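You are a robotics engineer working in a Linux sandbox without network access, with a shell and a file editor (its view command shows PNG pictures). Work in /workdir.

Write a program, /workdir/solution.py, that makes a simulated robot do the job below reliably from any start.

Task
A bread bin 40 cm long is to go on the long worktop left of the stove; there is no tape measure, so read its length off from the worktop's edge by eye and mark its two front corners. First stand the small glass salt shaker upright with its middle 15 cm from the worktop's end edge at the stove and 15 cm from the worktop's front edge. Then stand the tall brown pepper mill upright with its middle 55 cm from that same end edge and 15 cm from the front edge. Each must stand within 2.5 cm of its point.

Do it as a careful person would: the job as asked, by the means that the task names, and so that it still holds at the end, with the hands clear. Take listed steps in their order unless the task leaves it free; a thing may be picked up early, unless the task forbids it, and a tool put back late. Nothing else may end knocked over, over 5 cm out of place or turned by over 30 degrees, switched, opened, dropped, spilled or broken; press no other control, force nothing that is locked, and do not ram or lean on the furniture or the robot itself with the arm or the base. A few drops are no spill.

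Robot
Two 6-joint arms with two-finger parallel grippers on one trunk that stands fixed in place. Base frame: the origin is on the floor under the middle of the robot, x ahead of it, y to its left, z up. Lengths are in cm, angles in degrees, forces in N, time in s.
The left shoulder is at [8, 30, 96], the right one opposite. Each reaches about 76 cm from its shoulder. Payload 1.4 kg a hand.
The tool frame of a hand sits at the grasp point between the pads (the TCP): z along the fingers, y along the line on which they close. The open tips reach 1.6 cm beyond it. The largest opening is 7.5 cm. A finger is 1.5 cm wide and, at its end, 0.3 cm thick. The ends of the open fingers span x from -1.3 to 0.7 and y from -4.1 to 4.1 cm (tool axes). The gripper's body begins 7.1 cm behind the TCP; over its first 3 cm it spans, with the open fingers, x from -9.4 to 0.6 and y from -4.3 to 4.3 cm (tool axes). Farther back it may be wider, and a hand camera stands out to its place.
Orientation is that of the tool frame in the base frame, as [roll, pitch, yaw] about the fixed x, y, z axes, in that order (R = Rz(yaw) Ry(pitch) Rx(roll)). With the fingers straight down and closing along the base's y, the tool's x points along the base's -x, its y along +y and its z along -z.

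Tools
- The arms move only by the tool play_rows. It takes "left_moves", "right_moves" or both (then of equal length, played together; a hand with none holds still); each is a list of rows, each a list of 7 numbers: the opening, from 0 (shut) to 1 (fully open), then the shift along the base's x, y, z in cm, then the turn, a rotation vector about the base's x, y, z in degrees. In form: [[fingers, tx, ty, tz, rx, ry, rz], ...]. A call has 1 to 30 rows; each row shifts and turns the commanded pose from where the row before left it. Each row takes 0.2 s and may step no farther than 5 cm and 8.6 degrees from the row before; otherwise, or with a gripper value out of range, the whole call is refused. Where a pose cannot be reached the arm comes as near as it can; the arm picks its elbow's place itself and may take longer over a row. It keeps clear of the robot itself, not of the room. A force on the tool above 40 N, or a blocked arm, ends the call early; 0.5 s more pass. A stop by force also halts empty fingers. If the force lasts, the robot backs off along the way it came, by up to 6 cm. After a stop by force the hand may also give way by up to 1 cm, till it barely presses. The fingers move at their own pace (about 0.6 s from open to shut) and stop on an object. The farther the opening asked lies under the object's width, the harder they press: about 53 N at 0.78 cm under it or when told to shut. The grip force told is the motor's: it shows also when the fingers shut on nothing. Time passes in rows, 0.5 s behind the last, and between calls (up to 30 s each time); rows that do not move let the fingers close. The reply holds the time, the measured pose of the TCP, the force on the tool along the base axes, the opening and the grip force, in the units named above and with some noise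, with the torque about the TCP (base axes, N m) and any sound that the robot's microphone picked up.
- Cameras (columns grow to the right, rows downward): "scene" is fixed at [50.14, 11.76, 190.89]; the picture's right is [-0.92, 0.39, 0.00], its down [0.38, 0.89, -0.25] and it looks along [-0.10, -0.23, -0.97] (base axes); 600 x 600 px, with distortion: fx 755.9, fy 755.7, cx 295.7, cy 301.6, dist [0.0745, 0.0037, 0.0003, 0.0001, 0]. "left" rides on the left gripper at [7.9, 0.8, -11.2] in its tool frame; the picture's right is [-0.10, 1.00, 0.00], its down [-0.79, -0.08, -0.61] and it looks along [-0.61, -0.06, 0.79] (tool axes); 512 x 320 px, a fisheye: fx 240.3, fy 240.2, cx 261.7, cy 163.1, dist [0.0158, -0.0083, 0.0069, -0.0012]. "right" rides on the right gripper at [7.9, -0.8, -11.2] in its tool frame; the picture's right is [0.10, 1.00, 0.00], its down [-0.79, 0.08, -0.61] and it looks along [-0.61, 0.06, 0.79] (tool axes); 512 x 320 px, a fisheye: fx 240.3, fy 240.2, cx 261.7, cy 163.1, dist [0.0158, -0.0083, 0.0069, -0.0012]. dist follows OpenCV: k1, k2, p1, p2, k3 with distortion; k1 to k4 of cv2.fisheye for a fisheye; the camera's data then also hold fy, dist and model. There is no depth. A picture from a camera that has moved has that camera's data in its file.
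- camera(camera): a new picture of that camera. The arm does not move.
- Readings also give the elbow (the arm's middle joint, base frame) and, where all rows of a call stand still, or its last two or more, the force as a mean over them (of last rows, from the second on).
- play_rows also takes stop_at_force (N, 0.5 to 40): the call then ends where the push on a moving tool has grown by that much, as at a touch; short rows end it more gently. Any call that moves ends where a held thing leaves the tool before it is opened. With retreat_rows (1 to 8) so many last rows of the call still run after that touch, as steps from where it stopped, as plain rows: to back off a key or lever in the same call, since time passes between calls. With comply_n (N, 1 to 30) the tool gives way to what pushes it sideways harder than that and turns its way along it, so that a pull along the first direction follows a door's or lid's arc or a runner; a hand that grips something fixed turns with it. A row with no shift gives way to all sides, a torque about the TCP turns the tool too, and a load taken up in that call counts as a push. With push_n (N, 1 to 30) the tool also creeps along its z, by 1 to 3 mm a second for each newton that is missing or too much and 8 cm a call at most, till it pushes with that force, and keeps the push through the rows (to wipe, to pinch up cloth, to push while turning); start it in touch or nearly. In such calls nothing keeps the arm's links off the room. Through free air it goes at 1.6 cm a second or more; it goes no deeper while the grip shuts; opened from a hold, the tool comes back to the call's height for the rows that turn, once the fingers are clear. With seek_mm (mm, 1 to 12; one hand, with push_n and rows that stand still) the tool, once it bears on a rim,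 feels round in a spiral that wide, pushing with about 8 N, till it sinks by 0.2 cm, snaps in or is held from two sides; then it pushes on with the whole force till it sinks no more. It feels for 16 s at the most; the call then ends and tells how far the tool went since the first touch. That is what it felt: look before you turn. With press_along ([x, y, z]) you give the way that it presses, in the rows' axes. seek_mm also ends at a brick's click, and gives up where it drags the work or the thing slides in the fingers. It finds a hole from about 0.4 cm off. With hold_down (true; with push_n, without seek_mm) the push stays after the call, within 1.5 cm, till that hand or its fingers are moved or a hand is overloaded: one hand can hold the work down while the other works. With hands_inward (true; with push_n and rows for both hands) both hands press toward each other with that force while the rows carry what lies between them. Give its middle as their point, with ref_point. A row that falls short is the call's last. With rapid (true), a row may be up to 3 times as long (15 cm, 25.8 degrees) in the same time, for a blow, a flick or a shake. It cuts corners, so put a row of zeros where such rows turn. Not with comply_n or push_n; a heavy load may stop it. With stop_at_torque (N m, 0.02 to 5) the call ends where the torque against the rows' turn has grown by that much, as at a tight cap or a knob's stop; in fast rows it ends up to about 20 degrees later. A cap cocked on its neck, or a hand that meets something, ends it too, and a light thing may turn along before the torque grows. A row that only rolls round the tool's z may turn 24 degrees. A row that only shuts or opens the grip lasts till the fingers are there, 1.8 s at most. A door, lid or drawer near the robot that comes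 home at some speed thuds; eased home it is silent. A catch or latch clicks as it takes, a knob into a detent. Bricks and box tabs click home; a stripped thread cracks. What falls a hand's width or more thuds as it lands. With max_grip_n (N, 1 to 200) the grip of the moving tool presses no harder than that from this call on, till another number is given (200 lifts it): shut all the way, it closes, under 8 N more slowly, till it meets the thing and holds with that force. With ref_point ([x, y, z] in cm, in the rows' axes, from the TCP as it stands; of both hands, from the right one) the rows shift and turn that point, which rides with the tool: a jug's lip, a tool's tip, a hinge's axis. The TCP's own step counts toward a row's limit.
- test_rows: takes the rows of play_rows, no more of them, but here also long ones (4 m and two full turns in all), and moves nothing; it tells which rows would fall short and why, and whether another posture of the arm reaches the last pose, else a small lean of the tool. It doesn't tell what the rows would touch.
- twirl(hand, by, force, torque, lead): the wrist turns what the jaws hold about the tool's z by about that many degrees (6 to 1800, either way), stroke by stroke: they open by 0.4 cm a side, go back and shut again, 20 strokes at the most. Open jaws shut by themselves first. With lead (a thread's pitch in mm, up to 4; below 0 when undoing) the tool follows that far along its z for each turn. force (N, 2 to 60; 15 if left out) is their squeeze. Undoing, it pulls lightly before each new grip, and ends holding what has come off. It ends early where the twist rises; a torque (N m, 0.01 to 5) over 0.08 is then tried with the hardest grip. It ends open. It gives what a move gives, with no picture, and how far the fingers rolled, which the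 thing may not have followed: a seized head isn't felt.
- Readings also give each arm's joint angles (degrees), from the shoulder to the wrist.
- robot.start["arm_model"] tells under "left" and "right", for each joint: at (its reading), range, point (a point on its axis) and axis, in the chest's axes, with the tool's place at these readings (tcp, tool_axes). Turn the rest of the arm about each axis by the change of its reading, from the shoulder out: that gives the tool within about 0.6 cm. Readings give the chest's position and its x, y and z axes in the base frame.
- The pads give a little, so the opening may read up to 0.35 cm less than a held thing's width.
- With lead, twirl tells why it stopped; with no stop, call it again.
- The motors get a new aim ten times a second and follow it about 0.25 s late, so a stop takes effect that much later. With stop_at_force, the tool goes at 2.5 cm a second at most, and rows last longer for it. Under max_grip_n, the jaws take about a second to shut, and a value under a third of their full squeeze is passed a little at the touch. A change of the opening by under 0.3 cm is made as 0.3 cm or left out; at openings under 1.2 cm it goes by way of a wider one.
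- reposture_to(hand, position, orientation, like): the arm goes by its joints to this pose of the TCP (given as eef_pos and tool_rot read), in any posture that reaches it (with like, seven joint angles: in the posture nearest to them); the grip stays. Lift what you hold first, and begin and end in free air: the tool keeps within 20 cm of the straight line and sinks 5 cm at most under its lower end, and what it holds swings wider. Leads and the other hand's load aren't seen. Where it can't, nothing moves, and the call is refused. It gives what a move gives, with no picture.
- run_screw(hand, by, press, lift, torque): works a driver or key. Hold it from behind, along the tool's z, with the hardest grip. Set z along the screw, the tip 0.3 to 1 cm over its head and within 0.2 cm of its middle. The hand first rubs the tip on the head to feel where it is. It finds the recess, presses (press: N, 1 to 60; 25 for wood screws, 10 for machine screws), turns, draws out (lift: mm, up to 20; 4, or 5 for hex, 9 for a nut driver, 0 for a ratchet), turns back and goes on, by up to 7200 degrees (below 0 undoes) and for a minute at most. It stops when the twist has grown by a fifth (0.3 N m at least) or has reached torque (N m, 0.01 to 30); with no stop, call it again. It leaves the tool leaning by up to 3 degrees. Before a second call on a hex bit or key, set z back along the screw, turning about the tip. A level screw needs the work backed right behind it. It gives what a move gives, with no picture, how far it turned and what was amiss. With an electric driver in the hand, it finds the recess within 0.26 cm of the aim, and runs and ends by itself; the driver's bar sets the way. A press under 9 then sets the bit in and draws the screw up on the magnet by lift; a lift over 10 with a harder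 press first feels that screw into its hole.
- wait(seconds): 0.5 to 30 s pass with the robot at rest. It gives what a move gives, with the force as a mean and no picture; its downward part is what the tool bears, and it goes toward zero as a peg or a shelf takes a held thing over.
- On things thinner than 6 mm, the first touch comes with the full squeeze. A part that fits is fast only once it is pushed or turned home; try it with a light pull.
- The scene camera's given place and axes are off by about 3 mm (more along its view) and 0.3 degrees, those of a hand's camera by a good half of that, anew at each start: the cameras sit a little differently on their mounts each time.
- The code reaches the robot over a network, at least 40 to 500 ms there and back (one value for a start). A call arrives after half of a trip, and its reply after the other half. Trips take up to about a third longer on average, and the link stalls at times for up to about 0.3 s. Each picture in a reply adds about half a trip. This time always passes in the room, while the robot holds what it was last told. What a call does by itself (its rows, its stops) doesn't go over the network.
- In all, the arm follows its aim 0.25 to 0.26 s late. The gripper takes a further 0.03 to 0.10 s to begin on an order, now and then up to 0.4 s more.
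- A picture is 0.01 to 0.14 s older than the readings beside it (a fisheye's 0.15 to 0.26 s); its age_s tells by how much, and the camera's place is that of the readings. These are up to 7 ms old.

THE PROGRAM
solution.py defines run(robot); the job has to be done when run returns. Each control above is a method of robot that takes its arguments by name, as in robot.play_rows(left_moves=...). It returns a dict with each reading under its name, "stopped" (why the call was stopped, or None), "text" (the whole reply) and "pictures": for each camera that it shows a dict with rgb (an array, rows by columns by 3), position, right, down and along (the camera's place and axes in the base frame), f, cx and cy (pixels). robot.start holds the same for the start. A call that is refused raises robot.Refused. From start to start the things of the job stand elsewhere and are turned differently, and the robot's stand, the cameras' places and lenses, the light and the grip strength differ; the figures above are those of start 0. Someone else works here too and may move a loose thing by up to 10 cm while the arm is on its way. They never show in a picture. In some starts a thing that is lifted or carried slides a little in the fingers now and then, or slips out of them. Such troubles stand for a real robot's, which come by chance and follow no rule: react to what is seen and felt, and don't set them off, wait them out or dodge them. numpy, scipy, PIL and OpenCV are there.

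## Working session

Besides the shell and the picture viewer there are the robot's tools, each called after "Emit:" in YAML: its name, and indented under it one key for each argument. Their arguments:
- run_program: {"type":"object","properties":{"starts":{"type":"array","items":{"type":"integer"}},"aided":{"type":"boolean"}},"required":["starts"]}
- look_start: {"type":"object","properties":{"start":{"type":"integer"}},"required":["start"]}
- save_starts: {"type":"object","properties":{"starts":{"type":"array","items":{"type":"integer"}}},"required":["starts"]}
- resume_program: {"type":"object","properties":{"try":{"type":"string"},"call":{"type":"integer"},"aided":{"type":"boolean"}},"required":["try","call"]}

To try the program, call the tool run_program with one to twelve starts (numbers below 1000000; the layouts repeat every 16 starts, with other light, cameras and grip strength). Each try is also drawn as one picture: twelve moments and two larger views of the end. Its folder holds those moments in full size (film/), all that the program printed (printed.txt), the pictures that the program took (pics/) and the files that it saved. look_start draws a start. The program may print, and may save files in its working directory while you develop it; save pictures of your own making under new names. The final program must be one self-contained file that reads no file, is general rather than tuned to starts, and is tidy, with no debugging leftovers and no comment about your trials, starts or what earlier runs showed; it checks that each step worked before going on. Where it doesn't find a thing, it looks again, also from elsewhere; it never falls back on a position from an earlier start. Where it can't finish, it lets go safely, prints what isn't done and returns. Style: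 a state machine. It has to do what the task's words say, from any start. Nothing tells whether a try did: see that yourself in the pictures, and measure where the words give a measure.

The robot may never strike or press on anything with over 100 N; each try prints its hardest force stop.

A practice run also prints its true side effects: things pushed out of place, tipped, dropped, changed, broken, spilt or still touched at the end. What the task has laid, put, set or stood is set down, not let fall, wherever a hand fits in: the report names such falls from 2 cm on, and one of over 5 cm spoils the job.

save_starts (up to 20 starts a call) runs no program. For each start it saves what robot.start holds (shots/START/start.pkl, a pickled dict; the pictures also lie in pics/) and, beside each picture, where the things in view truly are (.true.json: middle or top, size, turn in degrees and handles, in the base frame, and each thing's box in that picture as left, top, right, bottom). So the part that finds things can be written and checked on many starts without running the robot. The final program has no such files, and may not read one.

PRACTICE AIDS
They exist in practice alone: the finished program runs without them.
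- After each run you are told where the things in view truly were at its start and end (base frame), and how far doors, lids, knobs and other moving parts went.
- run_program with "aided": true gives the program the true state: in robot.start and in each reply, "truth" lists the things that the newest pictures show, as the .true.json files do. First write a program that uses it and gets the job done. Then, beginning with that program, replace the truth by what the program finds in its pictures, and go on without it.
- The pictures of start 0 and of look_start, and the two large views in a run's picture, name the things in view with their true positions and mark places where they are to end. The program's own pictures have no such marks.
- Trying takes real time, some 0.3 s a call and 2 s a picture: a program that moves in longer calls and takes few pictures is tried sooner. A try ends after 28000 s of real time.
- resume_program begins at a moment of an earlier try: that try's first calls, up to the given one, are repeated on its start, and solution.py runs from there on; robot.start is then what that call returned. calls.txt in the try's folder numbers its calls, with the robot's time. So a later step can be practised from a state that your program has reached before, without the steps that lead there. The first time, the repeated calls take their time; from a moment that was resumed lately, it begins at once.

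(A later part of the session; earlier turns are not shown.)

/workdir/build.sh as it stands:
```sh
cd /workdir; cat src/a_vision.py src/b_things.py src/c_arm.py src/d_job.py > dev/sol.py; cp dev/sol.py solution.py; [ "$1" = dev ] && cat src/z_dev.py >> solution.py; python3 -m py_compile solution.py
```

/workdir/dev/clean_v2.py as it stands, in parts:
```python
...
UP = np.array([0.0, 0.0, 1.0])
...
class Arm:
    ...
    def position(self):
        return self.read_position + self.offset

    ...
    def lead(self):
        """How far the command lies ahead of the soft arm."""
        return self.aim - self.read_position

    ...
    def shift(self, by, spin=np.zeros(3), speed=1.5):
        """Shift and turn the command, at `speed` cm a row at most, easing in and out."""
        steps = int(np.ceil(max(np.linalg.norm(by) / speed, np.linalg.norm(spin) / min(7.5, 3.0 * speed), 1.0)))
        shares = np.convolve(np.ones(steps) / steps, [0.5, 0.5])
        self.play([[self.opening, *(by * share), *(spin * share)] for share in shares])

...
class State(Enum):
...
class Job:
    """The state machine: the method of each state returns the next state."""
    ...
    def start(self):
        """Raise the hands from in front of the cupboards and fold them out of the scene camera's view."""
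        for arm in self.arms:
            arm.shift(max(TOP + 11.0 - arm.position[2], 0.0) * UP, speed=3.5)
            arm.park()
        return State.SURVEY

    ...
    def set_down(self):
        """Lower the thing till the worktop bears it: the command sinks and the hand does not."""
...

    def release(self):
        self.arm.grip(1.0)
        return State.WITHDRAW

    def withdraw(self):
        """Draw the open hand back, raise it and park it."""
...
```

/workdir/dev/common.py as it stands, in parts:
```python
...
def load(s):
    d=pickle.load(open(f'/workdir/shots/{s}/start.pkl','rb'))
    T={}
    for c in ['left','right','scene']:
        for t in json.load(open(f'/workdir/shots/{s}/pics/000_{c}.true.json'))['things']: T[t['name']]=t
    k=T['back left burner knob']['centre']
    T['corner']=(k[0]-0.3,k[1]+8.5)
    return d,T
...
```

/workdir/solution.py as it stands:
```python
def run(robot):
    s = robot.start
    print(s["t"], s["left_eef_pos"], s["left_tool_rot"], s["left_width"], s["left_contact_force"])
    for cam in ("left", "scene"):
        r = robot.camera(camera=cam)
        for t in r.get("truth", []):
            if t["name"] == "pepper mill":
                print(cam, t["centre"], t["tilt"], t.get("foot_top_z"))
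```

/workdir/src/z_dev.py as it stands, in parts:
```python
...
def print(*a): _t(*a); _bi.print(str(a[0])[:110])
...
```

Emit:
resume_program:
  try: "020_start3018"
  call: 71
  aided: true

```text
start 3018: the program ran to its end; ended at 86 s after 2 calls; force stops 0; side effects: pepper mill is still touched; picture: runs/027_start3018/film.png
truly, at the start (base frame, cm): salt shaker middle [53.7, -1.9, 95.8], turned 159.0 degrees; worktop top [72.0, 41.6, 91.4], turned -90.0 degrees; pepper mill middle [53.4, 13.4, 100.4], turned 107.0 degrees; back left burner knob middle [35.3, -36.5, 83.8], turned to 0.0 degrees (shut 0.0, open 165.0); front left burner knob middle [35.3, -46.5, 83.8], turned to 0.0 degrees (shut 0.0, open 165.0); burner grate middle [52.2, -45.0, 92.2], turned -90.0 degrees; frying pan middle [47.9, -54.2, 97.8], turned -118.0 degrees; oven knob middle [35.3, -66.7, 83.8], turned to 0.0 degrees (shut 0.0, open 265.0); wooden spoon middle [50.2, -58.1, 98.5], turned -123.0 degrees; right base cupboard door middle [40.9, 52.1, 51.5], turned to 0.0 degrees (shut 0.0, open 108.0)
truly, at the end (base frame, cm): salt shaker middle [50.1, -12.7, 95.8], turned 150.0 degrees; worktop top [72.0, 41.6, 91.4], turned -90.0 degrees; pepper mill middle [51.4, 17.2, 100.4], turned 110.0 degrees; chilli dish middle [68.5, -3.0, 93.7], turned -90.0 degrees; chopping board middle [74.7, 31.0, 92.0], turned -87.0 degrees; fettuccine nest middle [80.3, 7.5, 93.7], turned 10.0 degrees; garlic bulb middle [79.5, 30.0, 95.2], turned -90.0 degrees; top drawer middle [65.2, 2.1, 78.5], slid to 0.0 (shut 0.0, open 57.5); lemon middle [76.0, 41.0, 95.4], turned -60.0 degrees; back left burner knob middle [35.3, -36.5, 83.8], turned to 0.0 degrees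 (shut 0.0, open 165.0); blue plate middle [85.0, 7.5, 92.2], turned -90.0 degrees; frying pan middle [47.9, -54.2, 97.8], turned -118.0 degrees; front left burner knob middle [35.3, -46.5, 83.8], turned to 0.0 degrees (shut 0.0, open 165.0); fettuccine nest middle [87.3, 11.6, 93.7], turned -40.0 degrees; garlic dish middle [69.5, -15.0, 93.7], turned -90.0 degrees; burner grate middle [52.2, -45.0, 92.2], turned -90.0 degrees
truly, parts that move: back left burner knob turns from 0 (shut) to 165 (open) degrees: 0 at the start, 0 to 0 on the way, 0 at the end; front left burner knob turns from 0 (shut) to 165 (open) degrees: 0 at the start, 0 to 0 on the way, 0 at the end; oven knob turns from 0 (shut) to 265 (open) degrees: 0 at the start, 0 to 0 on the way, 0 at the end; right base cupboard door turns from 0 (shut) to 108 (open) degrees: 0 at the start, 0 to 0 on the way, 0 at the end; top drawer slides from 0 (shut) to 575 (open) mm: 0 at the start, 0 to 0 on the way, 0 at the end
85.8 [52.7, 16.78, 106.33] [-179.2, 58.1, 162.2] 4.41 [6.6, -1.3, 1.9]
left [51.4, 17.2, 100.4] 0 [91.4, 109.4]
scene [51.4, 17.2, 100.4] 0 [91.4, 109.4]
```

Emit:
resume_program:
  try: "020_start3018"
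  call: 72
  aided: true

```text
start 3018: the program ran to its end; ended at 88 s after 2 calls; force stops 0; side effects: pepper mill is still touched; picture: runs/028_start3018/film.png
truly, at the start (base frame, cm): salt shaker middle [53.7, -1.9, 95.8], turned 159.0 degrees; worktop top [72.0, 41.6, 91.4], turned -90.0 degrees; pepper mill middle [53.4, 13.4, 100.4], turned 107.0 degrees; back left burner knob middle [35.3, -36.5, 83.8], turned to 0.0 degrees (shut 0.0, open 165.0); front left burner knob middle [35.3, -46.5, 83.8], turned to 0.0 degrees (shut 0.0, open 165.0); burner grate middle [52.2, -45.0, 92.2], turned -90.0 degrees; frying pan middle [47.9, -54.2, 97.8], turned -118.0 degrees; oven knob middle [35.3, -66.7, 83.8], turned to 0.0 degrees (shut 0.0, open 265.0); wooden spoon middle [50.2, -58.1, 98.5], turned -123.0 degrees; right base cupboard door middle [40.9, 52.1, 51.5], turned to 0.0 degrees (shut 0.0, open 108.0)
truly, at the end (base frame, cm): salt shaker middle [50.1, -12.7, 95.8], turned 150.0 degrees; worktop top [72.0, 41.6, 91.4], turned -90.0 degrees; pepper mill middle [51.1, 20.3, 100.5], turned 114.0 degrees; chopping board middle [74.7, 31.0, 92.0], turned -87.0 degrees; chilli dish middle [68.5, -3.0, 93.7], turned -90.0 degrees; garlic bulb middle [79.5, 30.0, 95.2], turned -90.0 degrees; fettuccine nest middle [80.3, 7.5, 93.7], turned 10.0 degrees; lemon middle [76.0, 41.0, 95.4], turned -60.0 degrees; top drawer middle [65.2, 2.1, 78.5], slid to 0.0 (shut 0.0, open 57.5); back left burner knob middle [35.3, -36.5, 83.8], turned to 0.0 degrees (shut 0.0, open 165.0); frying pan middle [47.9, -54.2, 97.8], turned -118.0 degrees; front left burner knob middle [35.3, -46.5, 83.8], turned to 0.0 degrees (shut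 0.0, open 165.0); blue plate middle [85.0, 7.5, 92.2], turned -90.0 degrees; fettuccine nest middle [87.3, 11.6, 93.7], turned -40.0 degrees; burner grate middle [52.2, -45.0, 92.2], turned -90.0 degrees; wooden spoon middle [50.2, -58.1, 98.5], turned -123.0 degrees
truly, parts that move: back left burner knob turns from 0 (shut) to 165 (open) degrees: 0 at the start, 0 to 0 on the way, 0 at the end; front left burner knob turns from 0 (shut) to 165 (open) degrees: 0 at the start, 0 to 0 on the way, 0 at the end; oven knob turns from 0 (shut) to 265 (open) degrees: 0 at the start, 0 to 0 on the way, 0 at the end; right base cupboard door turns from 0 (shut) to 108 (open) degrees: 0 at the start, 0 to 0 on the way, 0 at the end; top drawer slides from 0 (shut) to 575 (open) mm: 0 at the start, 0 to 0 on the way, 0 at the end
87.0 [52.17, 20.27, 106.48] [-177.4, 60.7, 167.5] 4.38 [6.1, -2.5, 3.0]
left [51.1, 20.3, 100.5] 3 [91.3, 109.7]
scene [51.1, 20.3, 100.5] 3 [91.3, 109.7]
```

```bash
cd /workdir && cp dev/clean_v2.py solution.py && ls runs | sed 's/_start.*//' | sort | uniq -c | tr '\n' ' '; echo; ls runs/*/log.pkl | wc -l; cat dev/stats.py; cat runs/021_start3018/trace.txt | grep -v above | head -60
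```

```text
      1 005       4 006       1 007       4 008      12 009      12 010       8 011       6 012       4 013      12 014      12 019       4 020       1 021       1 022       1 023       1 024       1 025       1 026       1 027       1 028 
52
import sys,glob,pickle,re,numpy as np
rows=[]
for f in sorted(glob.glob(sys.argv[1])):
    d=f.rsplit('/',1)[0]
    L=pickle.load(open(f,'rb'))['log']
    T={}
    for n,kw,r in L:
        for t in r.get('truth',[]) or []: T[t['name']]=t
    k=np.array(T['back left burner knob']['centre'])[:2]
    es=np.array(T['salt shaker']['centre'])[:2]-k-[14.7,23.5]; em=np.array(T['pepper mill']['centre'])[:2]-k-[14.7,63.5]
    tr=open(d+'/trace.txt').read()
    off=eval(re.findall(r'off (\{.*\})',tr)[-1])
    w=eval(re.findall(r'worktop (\[.*\])',tr)[-1])
    rows.append([*es,*em,*(np.array(off['salt shaker'])-es),*(np.array(off['pepper mill'])-em)])
R=np.array(rows); np.set_printoptions(precision=2,suppress=True,linewidth=150)
print(len(R),'cols: salt err xy, mill err xy, salt meas-true, mill meas-true')
print('mean',R.mean(0)); print('std ',R.std(0)); print('min ',R.min(0)); print('max ',R.max(0))
0    TRUTH 0 salt shaker [53.7, -1.9, 95.8] 0
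0    TRUTH 0 pepper mill [53.4, 13.4, 100.4] 0
0 START
4 SURVEY
7   worktop [-0.1, 34.7, -27.85]
7 LOCATE
8 CHOOSE
10 Going for the salt shaker, 11.5 cm from its point.
10   off {'pepper mill': [3.11, -13.77], 'salt shaker': [3.27, 11.01]}
10   plan salt shaker right [38.0, 30.87, 21.33, 4.24, 9.0] [49.68, -12.94, 91.4]
10 APPROACH
15   fit 0.57 [-2.0, -0.78, 0.21]
18   fit 0.61 [-0.07, 0.1, -0.17]
21   fit 0.56 [0.47, 0.37, -0.18]
26   fit 0.67 [0.09, 0.13, 0.23]
26   width 7.5 lead [0.06, -0.17, -0.46] miss [0.03, 0.08, 0.02] offset [-1.51, -0.17, 0.08] twist [1.53, -0.28, -2.4]
26 GRASP
28   width 3.54 lead [0.03, -0.1, -0.33] miss [0.06, 0.01, -0.11] offset [-1.51, -0.17, 0.08] twist [1.53, -0.28, -2.4]
28 CARRY
29    TRUTH 34.9 salt shaker [53.1, -2.1, 96.3] 2
30    TRUTH 36.1 salt shaker [53.3, -2.0, 97.8] 2
31    TRUTH 37.4 salt shaker [51.9, -6.0, 97.5] 3
32    TRUTH 38.7 salt shaker [50.5, -10.2, 97.9] 3
33    TRUTH 39.8 salt shaker [49.7, -13.0, 98.0] 3
33   width 3.54 lead [0.28, -0.02, 1.03] miss [-0.19, -0.07, 2.07] offset [-1.51, -0.17, 0.08] twist [1.53, -0.28, -2.4]
33 SET_DOWN
34    TRUTH 40.9 salt shaker [49.7, -13.1, 97.5] 2
35    TRUTH 42.0 salt shaker [49.6, -13.1, 96.9] 2
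36    TRUTH 43.0 salt shaker [49.6, -13.1, 96.5] 2
37    TRUTH 44.2 salt shaker [49.6, -13.1, 95.9] 2
38    TRUTH 45.3 salt shaker [49.9, -13.0, 95.8] 0
39    TRUTH 46.4 salt shaker [50.2, -12.9, 95.8] 1
40   width 3.54 lead [-0.16, -0.1, -0.55] miss [0.25, 0.01, -0.16] offset [-1.51, -0.17, 0.08] twist [1.53, -0.28, -2.4]
40 RELEASE
41 WITHDRAW
44 LOCATE
45 CHOOSE
47 Going for the pepper mill, 14.1 cm from its point.
47   off {'pepper mill': [3.11, -13.77], 'salt shaker': [-0.09, 0.22]}
47   plan pepper mill left [33.0, -19.62, -3.84, 4.19, 11.0] [49.75, 27.06, 91.4]
47 APPROACH
52   fit 0.73 [-2.2, 0.93, -0.65]
55   fit 0.6 [0.64, 0.0, -0.35]
59   fit 0.69 [0.5, -0.34, -0.37]
63   fit 0.77 [-0.05, -0.11, -0.08]
63   width 7.5 lead [-0.06, -0.13, -0.43] miss [0.01, -0.09, 0.06] offset [-1.1, 0.48, -1.44] twist [-2.13, 2.48, -0.18]
63 GRASP
65   width 4.41 lead [-0.08, -0.11, -0.45] miss [0.03, -0.11, 0.08] offset [-1.1, 0.48, -1.44] twist [-2.13, 2.48, -0.18]
65 CARRY
66    TRUTH 80.6 pepper mill [52.5, 13.6, 100.6] 3
67    TRUTH 82.0 pepper mill [52.5, 13.6, 102.3] 3
68    TRUTH 83.3 pepper mill [51.6, 17.3, 102.1] 4
69    TRUTH 84.6 pepper mill [50.3, 21.0, 102.5] 4
70    TRUTH 85.9 pepper mill [49.2, 25.1, 102.7] 4
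71    TRUTH 86.7 pepper mill [48.8, 26.4, 102.4] 4
71   width 4.41 lead [0.64, -0.05, 1.62] miss [-0.69, -0.17, 2.0] offset [-1.1, 0.48, -1.44] twist [-2.13, 2.48, -0.18]
71 SET_DOWN
72    TRUTH 87.8 pepper mill [48.8, 26.4, 101.9] 4
73    TRUTH 88.9 pepper mill [48.9, 26.4, 101.6] 4
74    TRUTH 90.0 pepper mill [48.8, 26.4, 100.8] 4
```

```bash
cd /workdir/dev && cat > carry.py <<'EOF'
import glob,pickle,re,numpy as np,sys
rows=[]
for f in sorted(glob.glob(sys.argv[1] if len(sys.argv)>1 else '../runs/*/log.pkl')):
    d=f.rsplit('/',1)[0]
    try: L=pickle.load(open(f,'rb'))['log']; tr=open(d+'/trace.txt').read().splitlines()
    except Exception as e: continue
    marks=[(int(l.split()[0]),l.split()[1]) for l in tr if re.match(r'\d+ [A-Z_]+$',l)]
    plans=[(int(l.split()[0]),l) for l in tr if ' plan ' in l]
    for (a,n),(b,n2) in zip(marks,marks[1:]):
        if n!='CARRY' or b<=a: continue
        pl=[l for i,l in plans if i<=a]
        side='left' if 'left_moves' in L[a][1] else 'right'
        g=[r for nm,kw,r in L[:a] if nm=='play_rows'][-1]
        name='pepper mill' if g[side+'_width']>4.0 else 'salt shaker'
        def tz(r):
            for t in r.get('truth',[]) or []:
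                if t['name']==name: return t['centre'][2],t['tilt']
            return np.nan,np.nan
        z0=g[side+'_eef_pos'][2]; cmd=0; t0=100.4 if name[0]=='p' else 95.8
        seq=[]
        for nm,kw,r in L[a:b]:
            if nm!='play_rows': continue
            m=np.array(kw[side+'_moves']); cmd+=m[:,3].sum()
            leg=np.abs(m[:,1:3]).sum()>1e-6
            z=r[side+'_eef_pos'][2]-z0; t,tilt=tz(r)
            seq.append((leg,z,cmd-z,r[side+'_contact_force'][2],r[side+'_width']-g[side+'_width'],z-(t-t0),tilt,t-t0))
        rows.append((d.split('/')[-1],name,n2,np.array(seq,float)))
pickle.dump(rows,open('carry.pkl','wb'))
np.set_printoptions(precision=2,suppress=True,linewidth=170)
print(len(rows),'carries')
for name in ('salt shaker','pepper mill'):
    ok=[];print(name)
    for d,nm,n2,s in rows:
        if nm!=name or not len(s): continue
        slid=(np.abs(s[:,4])>0.11).any() or np.nanmax(np.append(s[:,5],0))>0.9
        if slid:
            print(' ',d,n2,' | '.join('%s z%.1f l%.1f f%.0f w%.2f s%.1f t%.0f'%('-L'[int(q[0])],*q[1:7]) for q in s[-4:]))
        else: ok.append(s)
    legs=np.vstack([s[s[:,0]>0] for s in ok]); lifts=np.array([s[s[:,0]==0][-1] for s in ok if (s[:,0]==0).any()])
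    print(' legs',len(legs),'pct 0,1,10,50,90,99,100; cols z lead fz dw slide tilt footz')
    print(np.nanpercentile(legs[:,1:],[0,1,10,50,90,99,100],axis=0))
    print(' end of lift'); print(np.nanpercentile(lifts[:,1:],[0,10,50,90,100],axis=0))
EOF
python3 carry.py
```

```text
118 carries
salt shaker
  009_start12 SET_DOWN - z1.3 l1.2 f-3 w0.00 s0.1 t2 | - z2.1 l1.6 f-5 w0.00 s0.1 t3 | L z3.6 l0.5 f0 w-0.30 s3.4 t9
  009_start13 SET_DOWN - z1.7 l0.8 f-2 w-0.32 s1.7 t1 | - z1.8 l1.5 f-4 w-0.32 s1.7 t1
  009_start7 SET_DOWN - z1.7 l0.8 f-1 w-0.43 s1.6 t2 | - z2.2 l1.1 f-3 w-0.43 s1.6 t2
  010_start22 SET_DOWN L z2.5 l2.0 f-0 w-0.03 s-0.0 t3 | L z2.5 l1.9 f0 w-0.03 s0.9 t1 | L z2.6 l1.8 f0 w-0.03 s1.0 t1 | L z2.5 l1.8 f0 w-0.03 s1.0 t1
  011_start33 SET_DOWN L z2.8 l2.1 f1 w0.00 s-0.2 t2 | L z2.6 l2.0 f-1 w0.00 s-0.3 t2 | L z2.9 l1.6 f-2 w0.00 s-0.3 t2 | L z2.4 l1.8 f-2 w0.00 s-0.3 t2
  011_start34 SET_DOWN - z0.9 l1.6 f-5 w0.00 s0.0 t3 | - z2.4 l1.6 f-0 w-0.47 s2.4 t1
  011_start36 SET_DOWN - z1.6 l0.9 f1 w-0.36 s1.6 t0 | - z2.0 l1.3 f-3 w-0.36 s1.6 t1
  012_start49 SET_DOWN - z0.9 l1.1 f-2 w0.00 s0.1 t2 | - z2.1 l1.0 f-3 w0.00 s0.0 t2 | L z1.2 l1.8 f1 w0.00 s-0.0 t3 | L z2.8 l1.0 f1 w-0.36 s2.7 t5
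 legs 179 pct 0,1,10,50,90,99,100; cols z lead fz dw slide tilt footz
[[ 0.47  0.34 -5.4  -0.05 -0.56  0.    0.3 ]
 [ 0.92  0.42 -4.85 -0.05 -0.37  1.    0.78]
 [ 1.81  0.83 -2.62  0.   -0.16  2.    1.8 ]
 [ 2.45  1.59  0.    0.   -0.01  3.    2.4 ]
 [ 2.75  2.27  1.1   0.    0.17  4.    2.9 ]
 [ 3.47  2.77  2.19  0.    0.64  4.    3.42]
 [ 3.54  2.88  2.6   0.    0.74  4.    3.5 ]]
 end of lift
[[ 0.05  0.45 -5.7  -0.05 -0.05  0.    0.1 ]
 [ 1.81  1.15 -4.7   0.   -0.03  2.    1.7 ]
 [ 2.24  1.48 -3.5   0.    0.05  2.    2.2 ]
 [ 2.66  1.91 -2.5   0.    0.12  3.    2.6 ]
 [ 2.88  2.92  0.    0.    0.78  4.    2.8 ]]
pepper mill
  009_start11 SET_DOWN - z2.0 l0.5 f0 w-0.28 s2.0 t0
  009_start5 SET_DOWN - z1.9 l0.6 f-0 w-0.22 s1.9 t0
  009_start7 SET_DOWN - z1.7 l0.8 f-1 w-0.27 s1.7 t1 | - z1.8 l1.5 f-0 w-0.27 s1.7 t2 | - z2.5 l1.6 f-6 w-0.27 s1.6 t2
  010_start26 SET_DOWN - z2.0 l0.5 f-0 w-0.30 s2.0 t1
  010_start27 SET_DOWN - z2.0 l0.5 f-0 w-0.28 s2.0 t1
  011_start33 SET_DOWN - z1.2 l1.3 f-4 w0.00 s0.0 t2 | - z2.3 l1.5 f-4 w0.00 s0.0 t2 | L z3.6 l0.4 f1 w-0.01 s3.5 t1 | L z3.5 l-0.6 f0 w0.00 s3.4 t3
  011_start35 SET_DOWN - z0.6 l1.9 f-4 w0.00 s-0.0 t4 | - z3.0 l1.5 f-6 w0.10 s3.0 t0 | L z3.1 l0.9 f4 w-0.14 s3.0 t2
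  013_start51 SET_DOWN L z3.5 l0.5 f1 w-0.02 s3.5 t1 | L z3.5 l-0.6 f2 w-0.02 s3.4 t3 | L z3.5 l-1.5 f-1 w-0.02 s3.4 t3 | L z3.5 l-2.5 f2 w-0.02 s3.4 t3
 legs 128 pct 0,1,10,50,90,99,100; cols z lead fz dw slide tilt footz
[[ 0.77  0.63 -6.1  -0.04 -0.22  1.    0.6 ]
 [ 0.87  0.87 -6.07 -0.04 -0.21  2.    0.8 ]
 [ 1.6   1.33 -4.4   0.   -0.08  3.    1.6 ]
 [ 2.27  1.98  0.2   0.    0.01  4.    2.25]
 [ 2.74  2.72  1.5   0.    0.13  5.    2.7 ]
 [ 3.44  3.23  2.95  0.    0.33  5.    3.61]
 [ 4.14  3.68  4.1   0.    0.39  6.    4.2 ]]
 end of lift
[[ 1.46  0.32 -7.1   0.   -0.07  2.    1.4 ]
 [ 1.89  1.35 -6.02  0.   -0.03  2.9   1.9 ]
 [ 2.43  1.67 -4.65  0.    0.01  3.    2.4 ]
 [ 2.68  2.01 -2.6   0.    0.07  3.1   2.7 ]
 [ 2.79  2.71 -1.6   0.    0.11  4.    2.8 ]]
```

```bash
cd /workdir/dev && python3 - <<'EOF'
import pickle,numpy as np
rows=pickle.load(open('carry.pkl','rb'))
for zt,lt in ((2.8,0.7),(2.8,0.9),(3.0,0.9),(2.6,0.7),(2.5,0.6),(3.0,1.1)):
    fp=tp=fn=n=0
    for d,nm,n2,s in rows:
        for q in s:
            leg,z,l,f,w,sl,t,foot=q
            if np.isnan(sl): continue
            flag=z>zt and l<lt
            onTop=leg and foot<0.3 and abs(w)<=0.11
            n+=1
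            if flag and sl<0.9: fp+=1
            if onTop: tp+=flag; fn+=not flag
    print(zt,lt,'n',n,'false alarms',fp,'caught',tp,'missed',fn)
print('legs with foot on or near the top and no change of opening')
for d,nm,n2,s in rows:
    for q in s:
        if q[0] and q[7]<0.7 and abs(q[4])<=0.11: print(' ',d,nm,np.round(q[1:],2))
print('normal legs with z>2.8, lowest leads')
L=sorted((round(q[2],2),round(q[1],2),d,nm) for d,nm,n2,s in rows for q in s if q[1]>2.8 and not q[5]>0.9 and abs(q[4])<.11)
print(L[:10])
EOF
grep -n "def carry" -A 22 ../src/d_job.py; grep -n "def holds" -A 4 ../src/d_job.py
```

```text
2.8 0.7 n 562 false alarms 6 caught 6 missed 2
2.8 0.9 n 562 false alarms 7 caught 6 missed 2
3.0 0.9 n 562 false alarms 5 caught 6 missed 2
2.6 0.7 n 562 false alarms 7 caught 6 missed 2
2.5 0.6 n 562 false alarms 5 caught 6 missed 2
3.0 1.1 n 562 false alarms 9 caught 6 missed 2
legs with foot on or near the top and no change of opening
  011_start33 salt shaker [ 1.53  2.12 -0.7   0.    1.43  4.    0.1 ]
  011_start33 pepper mill [ 3.56  0.41  1.2  -0.01  3.46  1.    0.1 ]
  011_start33 pepper mill [ 3.54 -0.57  0.    0.    3.44  3.    0.1 ]
  013_start51 salt shaker [0.47 2.85 2.1  0.   0.17 4.   0.3 ]
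  013_start51 pepper mill [ 3.47  0.48  1.3  -0.02  3.47  1.    0.  ]
  013_start51 pepper mill [ 3.51 -0.56  2.1  -0.02  3.41  3.    0.1 ]
  013_start51 pepper mill [ 3.46 -1.51 -1.   -0.02  3.36  3.    0.1 ]
  013_start51 pepper mill [ 3.46 -2.51  2.4  -0.02  3.36  3.    0.1 ]
  013_start56 pepper mill [0.77 2.73 2.   0.   0.17 5.   0.6 ]
normal legs with z>2.8, lowest leads
[(np.float64(0.41), np.float64(3.11), '009_start13', 'salt shaker'), (np.float64(0.42), np.float64(3.33), '009_start5', 'salt shaker'), (np.float64(0.61), np.float64(3.45), '011_start38', 'salt shaker'), (np.float64(0.63), np.float64(3.52), '011_start34', 'salt shaker'), (np.float64(0.63), np.float64(3.58), '011_start40', 'pepper mill'), (np.float64(0.67), np.float64(2.97), '012_start46', 'salt shaker'), (np.float64(0.8), np.float64(2.85), '011_start36', 'salt shaker'), (np.float64(0.93), np.float64(2.88), '011_start36', 'salt shaker'), (np.float64(0.98), np.float64(3.15), '009_start12', 'salt shaker'), (np.float64(1.02), np.float64(3.14), '009_start13', 'salt shaker')]
265:    def carry(self):
266-        """Lift the thing a little and take it to its place, leg by leg. If it slides, stand it down there."""
267-        arm, path, thing = self.arm, self.plan.path, self.plan.pick.thing
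268-        del self.standing[thing]
269-        height = arm.position[2] + LIFT
270-        for _ in range(4):
271-            if height - arm.position[2] > 0.7:
272-                arm.shift((height - arm.position[2]) * UP, speed=1.0)
273-        for first in range(0, len(path) - 1, 3):
274-            if abs(arm.width - self.grasp_width) > 0.11:
275-                print(f"The {thing.name} has slid in the fingers.")
276-                return State.SET_DOWN if self.holds() else State.RELEASE
277-            leg = np.diff(path[first:first + 4], axis=0)
278-            leg[0, 2] += np.clip(height - arm.position[2], -1.0, 1.0)
279-            self.last_seen[thing] = at_height(path[first], TOP)
280-            arm.play([[0.0, *step[:3], 0.0, 0.0, step[3]] for step in leg])
281-        self.tolerance[thing] = min(self.tolerance[thing] + 0.2, self.FAIR)
282-        self.last_seen[thing] = self.plan.place.foot
283-        return State.SET_DOWN
284-
285-    def set_down(self):
286-        """Lower the thing till the worktop bears it: the command sinks and the hand does not."""
287-        arm = self.arm
131:    def holds(self):
132-        narrowest, widest = self.plan.pick.thing.grip_widths
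133-        return narrowest < self.arm.width < widest
134-
135-    # The states
```

```bash
cd /workdir && python3 - <<'EOF'
p='src/d_job.py'; s=open(p).read()
s=s.replace('''        return narrowest < self.arm.width < widest

''','''        return narrowest < self.arm.width < widest

    @property
    def pressed(self):
        """How much lower than at the grasp the command lies under the hand."""
        return self.grasp_lead[2] - self.arm.lead[2]

    def touches_down(self):
        """Lower the command by a step; True if the hand does not follow, as the worktop bears the thing."""
        before = self.arm.position[2]
        self.arm.shift(-0.7 * UP)
        return before - self.arm.position[2] < 0.22 and self.pressed > 0.5

    def has_slid(self, height):
        """Whether the opening has changed, or the hand rides above its height and will not come down."""
        for _ in range(3):
            if abs(self.arm.width - self.grasp_width) > 0.11:
                return True
            if self.arm.position[2] - height < 0.9:
                break
            if self.touches_down():
                return True
        return False

''')
s=s.replace('''            if abs(arm.width - self.grasp_width) > 0.11:
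                print(''','''            if self.has_slid(height):
                print(''')
old=s[s.index('    def set_down(self):'):s.index('    def release(self):')]
s=s.replace(old,'''    def set_down(self):
        """Lower the thing till the worktop bears it, then ease off."""
        for _ in range(16):
            if self.touches_down():
                self.arm.shift((self.pressed - 0.2) * UP)
                break
        return State.RELEASE

''')
open(p,'w').write(s)
EOF
sh build.sh && diff dev/clean_v2.py solution.py
python3 - <<'EOF'
import pickle,glob
m=pickle.load(open(sorted(glob.glob('/workdir/shots/*/start.pkl'))[0],'rb'))
import json,numpy as np
am=json.loads(json.dumps(m['arm_model'],default=lambda a:np.asarray(a).tolist()))
open('/workdir/solution.py','a').write(f'''

def run(robot):
    robot.start.setdefault("arm_model", {am!r})
    job = Job(robot); arm = job.arm = job.left
    arm.opening = 0.0
    job.grasp_lead, job.grasp_width = arm.lead - 0.16 * UP, 4.38
    print("slid", job.has_slid(104.79), arm.position, job.pressed)
    job.set_down(); print(arm.position, job.pressed)
    job.release(); job.withdraw()
''')
EOF
```

```text
957a958,979
>     @property
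>     def pressed(self):
>         """How much lower than at the grasp the command lies under the hand."""
>         return self.grasp_lead[2] - self.arm.lead[2]
> 
>     def touches_down(self):
>         """Lower the command by a step; True if the hand does not follow, as the worktop bears the thing."""
>         before = self.arm.position[2]
>         self.arm.shift(-0.7 * UP)
>         return before - self.arm.position[2] < 0.22 and self.pressed > 0.5
> 
>     def has_slid(self, height):
>         """Whether the opening has changed, or the hand rides above its height and will not come down."""
>         for _ in range(3):
>             if abs(self.arm.width - self.grasp_width) > 0.11:
>                 return True
>             if self.arm.position[2] - height < 0.9:
>                 break
>             if self.touches_down():
>                 return True
>         return False
> 
1097c1119
<             if abs(arm.width - self.grasp_width) > 0.11:
---
>             if self.has_slid(height):
1109,1110c1131
<         """Lower the thing till the worktop bears it: the command sinks and the hand does not."""
<         arm = self.arm
---
>         """Lower the thing till the worktop bears it, then ease off."""
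1112,1116c1133,1134
<             before = arm.position[2]
<             arm.shift(-0.7 * UP)
<             pressed = self.grasp_lead[2] - arm.lead[2]
<             if before - arm.position[2] < 0.22 and pressed > 0.5:
<                 arm.shift((pressed - 0.2) * UP)
---
>             if self.touches_down():
>                 self.arm.shift((self.pressed - 0.2) * UP)
```

Emit:
resume_program:
  try: "020_start3018"
  call: 71

```text
start 3018: the program ran to its end; ended at 98 s after 7 calls; force stops 0; side effects: none; picture: runs/029_start3018/film.png
truly, at the start (base frame, cm): salt shaker middle [53.7, -1.9, 95.8], turned 159.0 degrees; worktop top [72.0, 41.6, 91.4], turned -90.0 degrees; pepper mill middle [53.4, 13.4, 100.4], turned 107.0 degrees; back left burner knob middle [35.3, -36.5, 83.8], turned to 0.0 degrees (shut 0.0, open 165.0); front left burner knob middle [35.3, -46.5, 83.8], turned to 0.0 degrees (shut 0.0, open 165.0); burner grate middle [52.2, -45.0, 92.2], turned -90.0 degrees; frying pan middle [47.9, -54.2, 97.8], turned -118.0 degrees; oven knob middle [35.3, -66.7, 83.8], turned to 0.0 degrees (shut 0.0, open 265.0); wooden spoon middle [50.2, -58.1, 98.5], turned -123.0 degrees; right base cupboard door middle [40.9, 52.1, 51.5], turned to 0.0 degrees (shut 0.0, open 108.0)
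truly, at the end (base frame, cm): salt shaker middle [50.1, -12.7, 95.8], turned 150.0 degrees; worktop top [72.0, 41.6, 91.4], turned -90.0 degrees; pepper mill middle [51.2, 17.2, 100.4], turned 110.0 degrees; back left burner knob middle [35.3, -36.5, 83.8], turned to 0.0 degrees (shut 0.0, open 165.0); frying pan middle [47.9, -54.2, 97.8], turned -118.0 degrees; front left burner knob middle [35.3, -46.5, 83.8], turned to 0.0 degrees (shut 0.0, open 165.0); burner grate middle [52.2, -45.0, 92.2], turned -90.0 degrees; wooden spoon middle [50.2, -58.1, 98.5], turned -123.0 degrees
truly, parts that move: back left burner knob turns from 0 (shut) to 165 (open) degrees: 0 at the start, 0 to 0 on the way, 0 at the end; front left burner knob turns from 0 (shut) to 165 (open) degrees: 0 at the start, 0 to 0 on the way, 0 at the end; oven knob turns from 0 (shut) to 265 (open) degrees: 0 at the start, 0 to 0 on the way, 0 at the end; right base cupboard door turns from 0 (shut) to 108 (open) degrees: 0 at the start, 0 to 0 on the way, 0 at the end; top drawer slides from 0 (shut) to 575 (open) mm: 0 at the start, 0 to 0 on the way, 0 at the end
slid True [ 52.74  16.82 106.3 ] 0.5100000000000017
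[ 52.79  16.77 106.33] 0.23999999999999147
```

```bash
cd /workdir && sh build.sh && cmp solution.py dev/sol.py && tail -3 solution.py && awk 'length>120' solution.py | wc -l && grep -nE "open\(|pickle|truth" solution.py; cp solution.py dev/clean_v3.py
```

```text
def run(robot):
    Job(robot).run()
0
```

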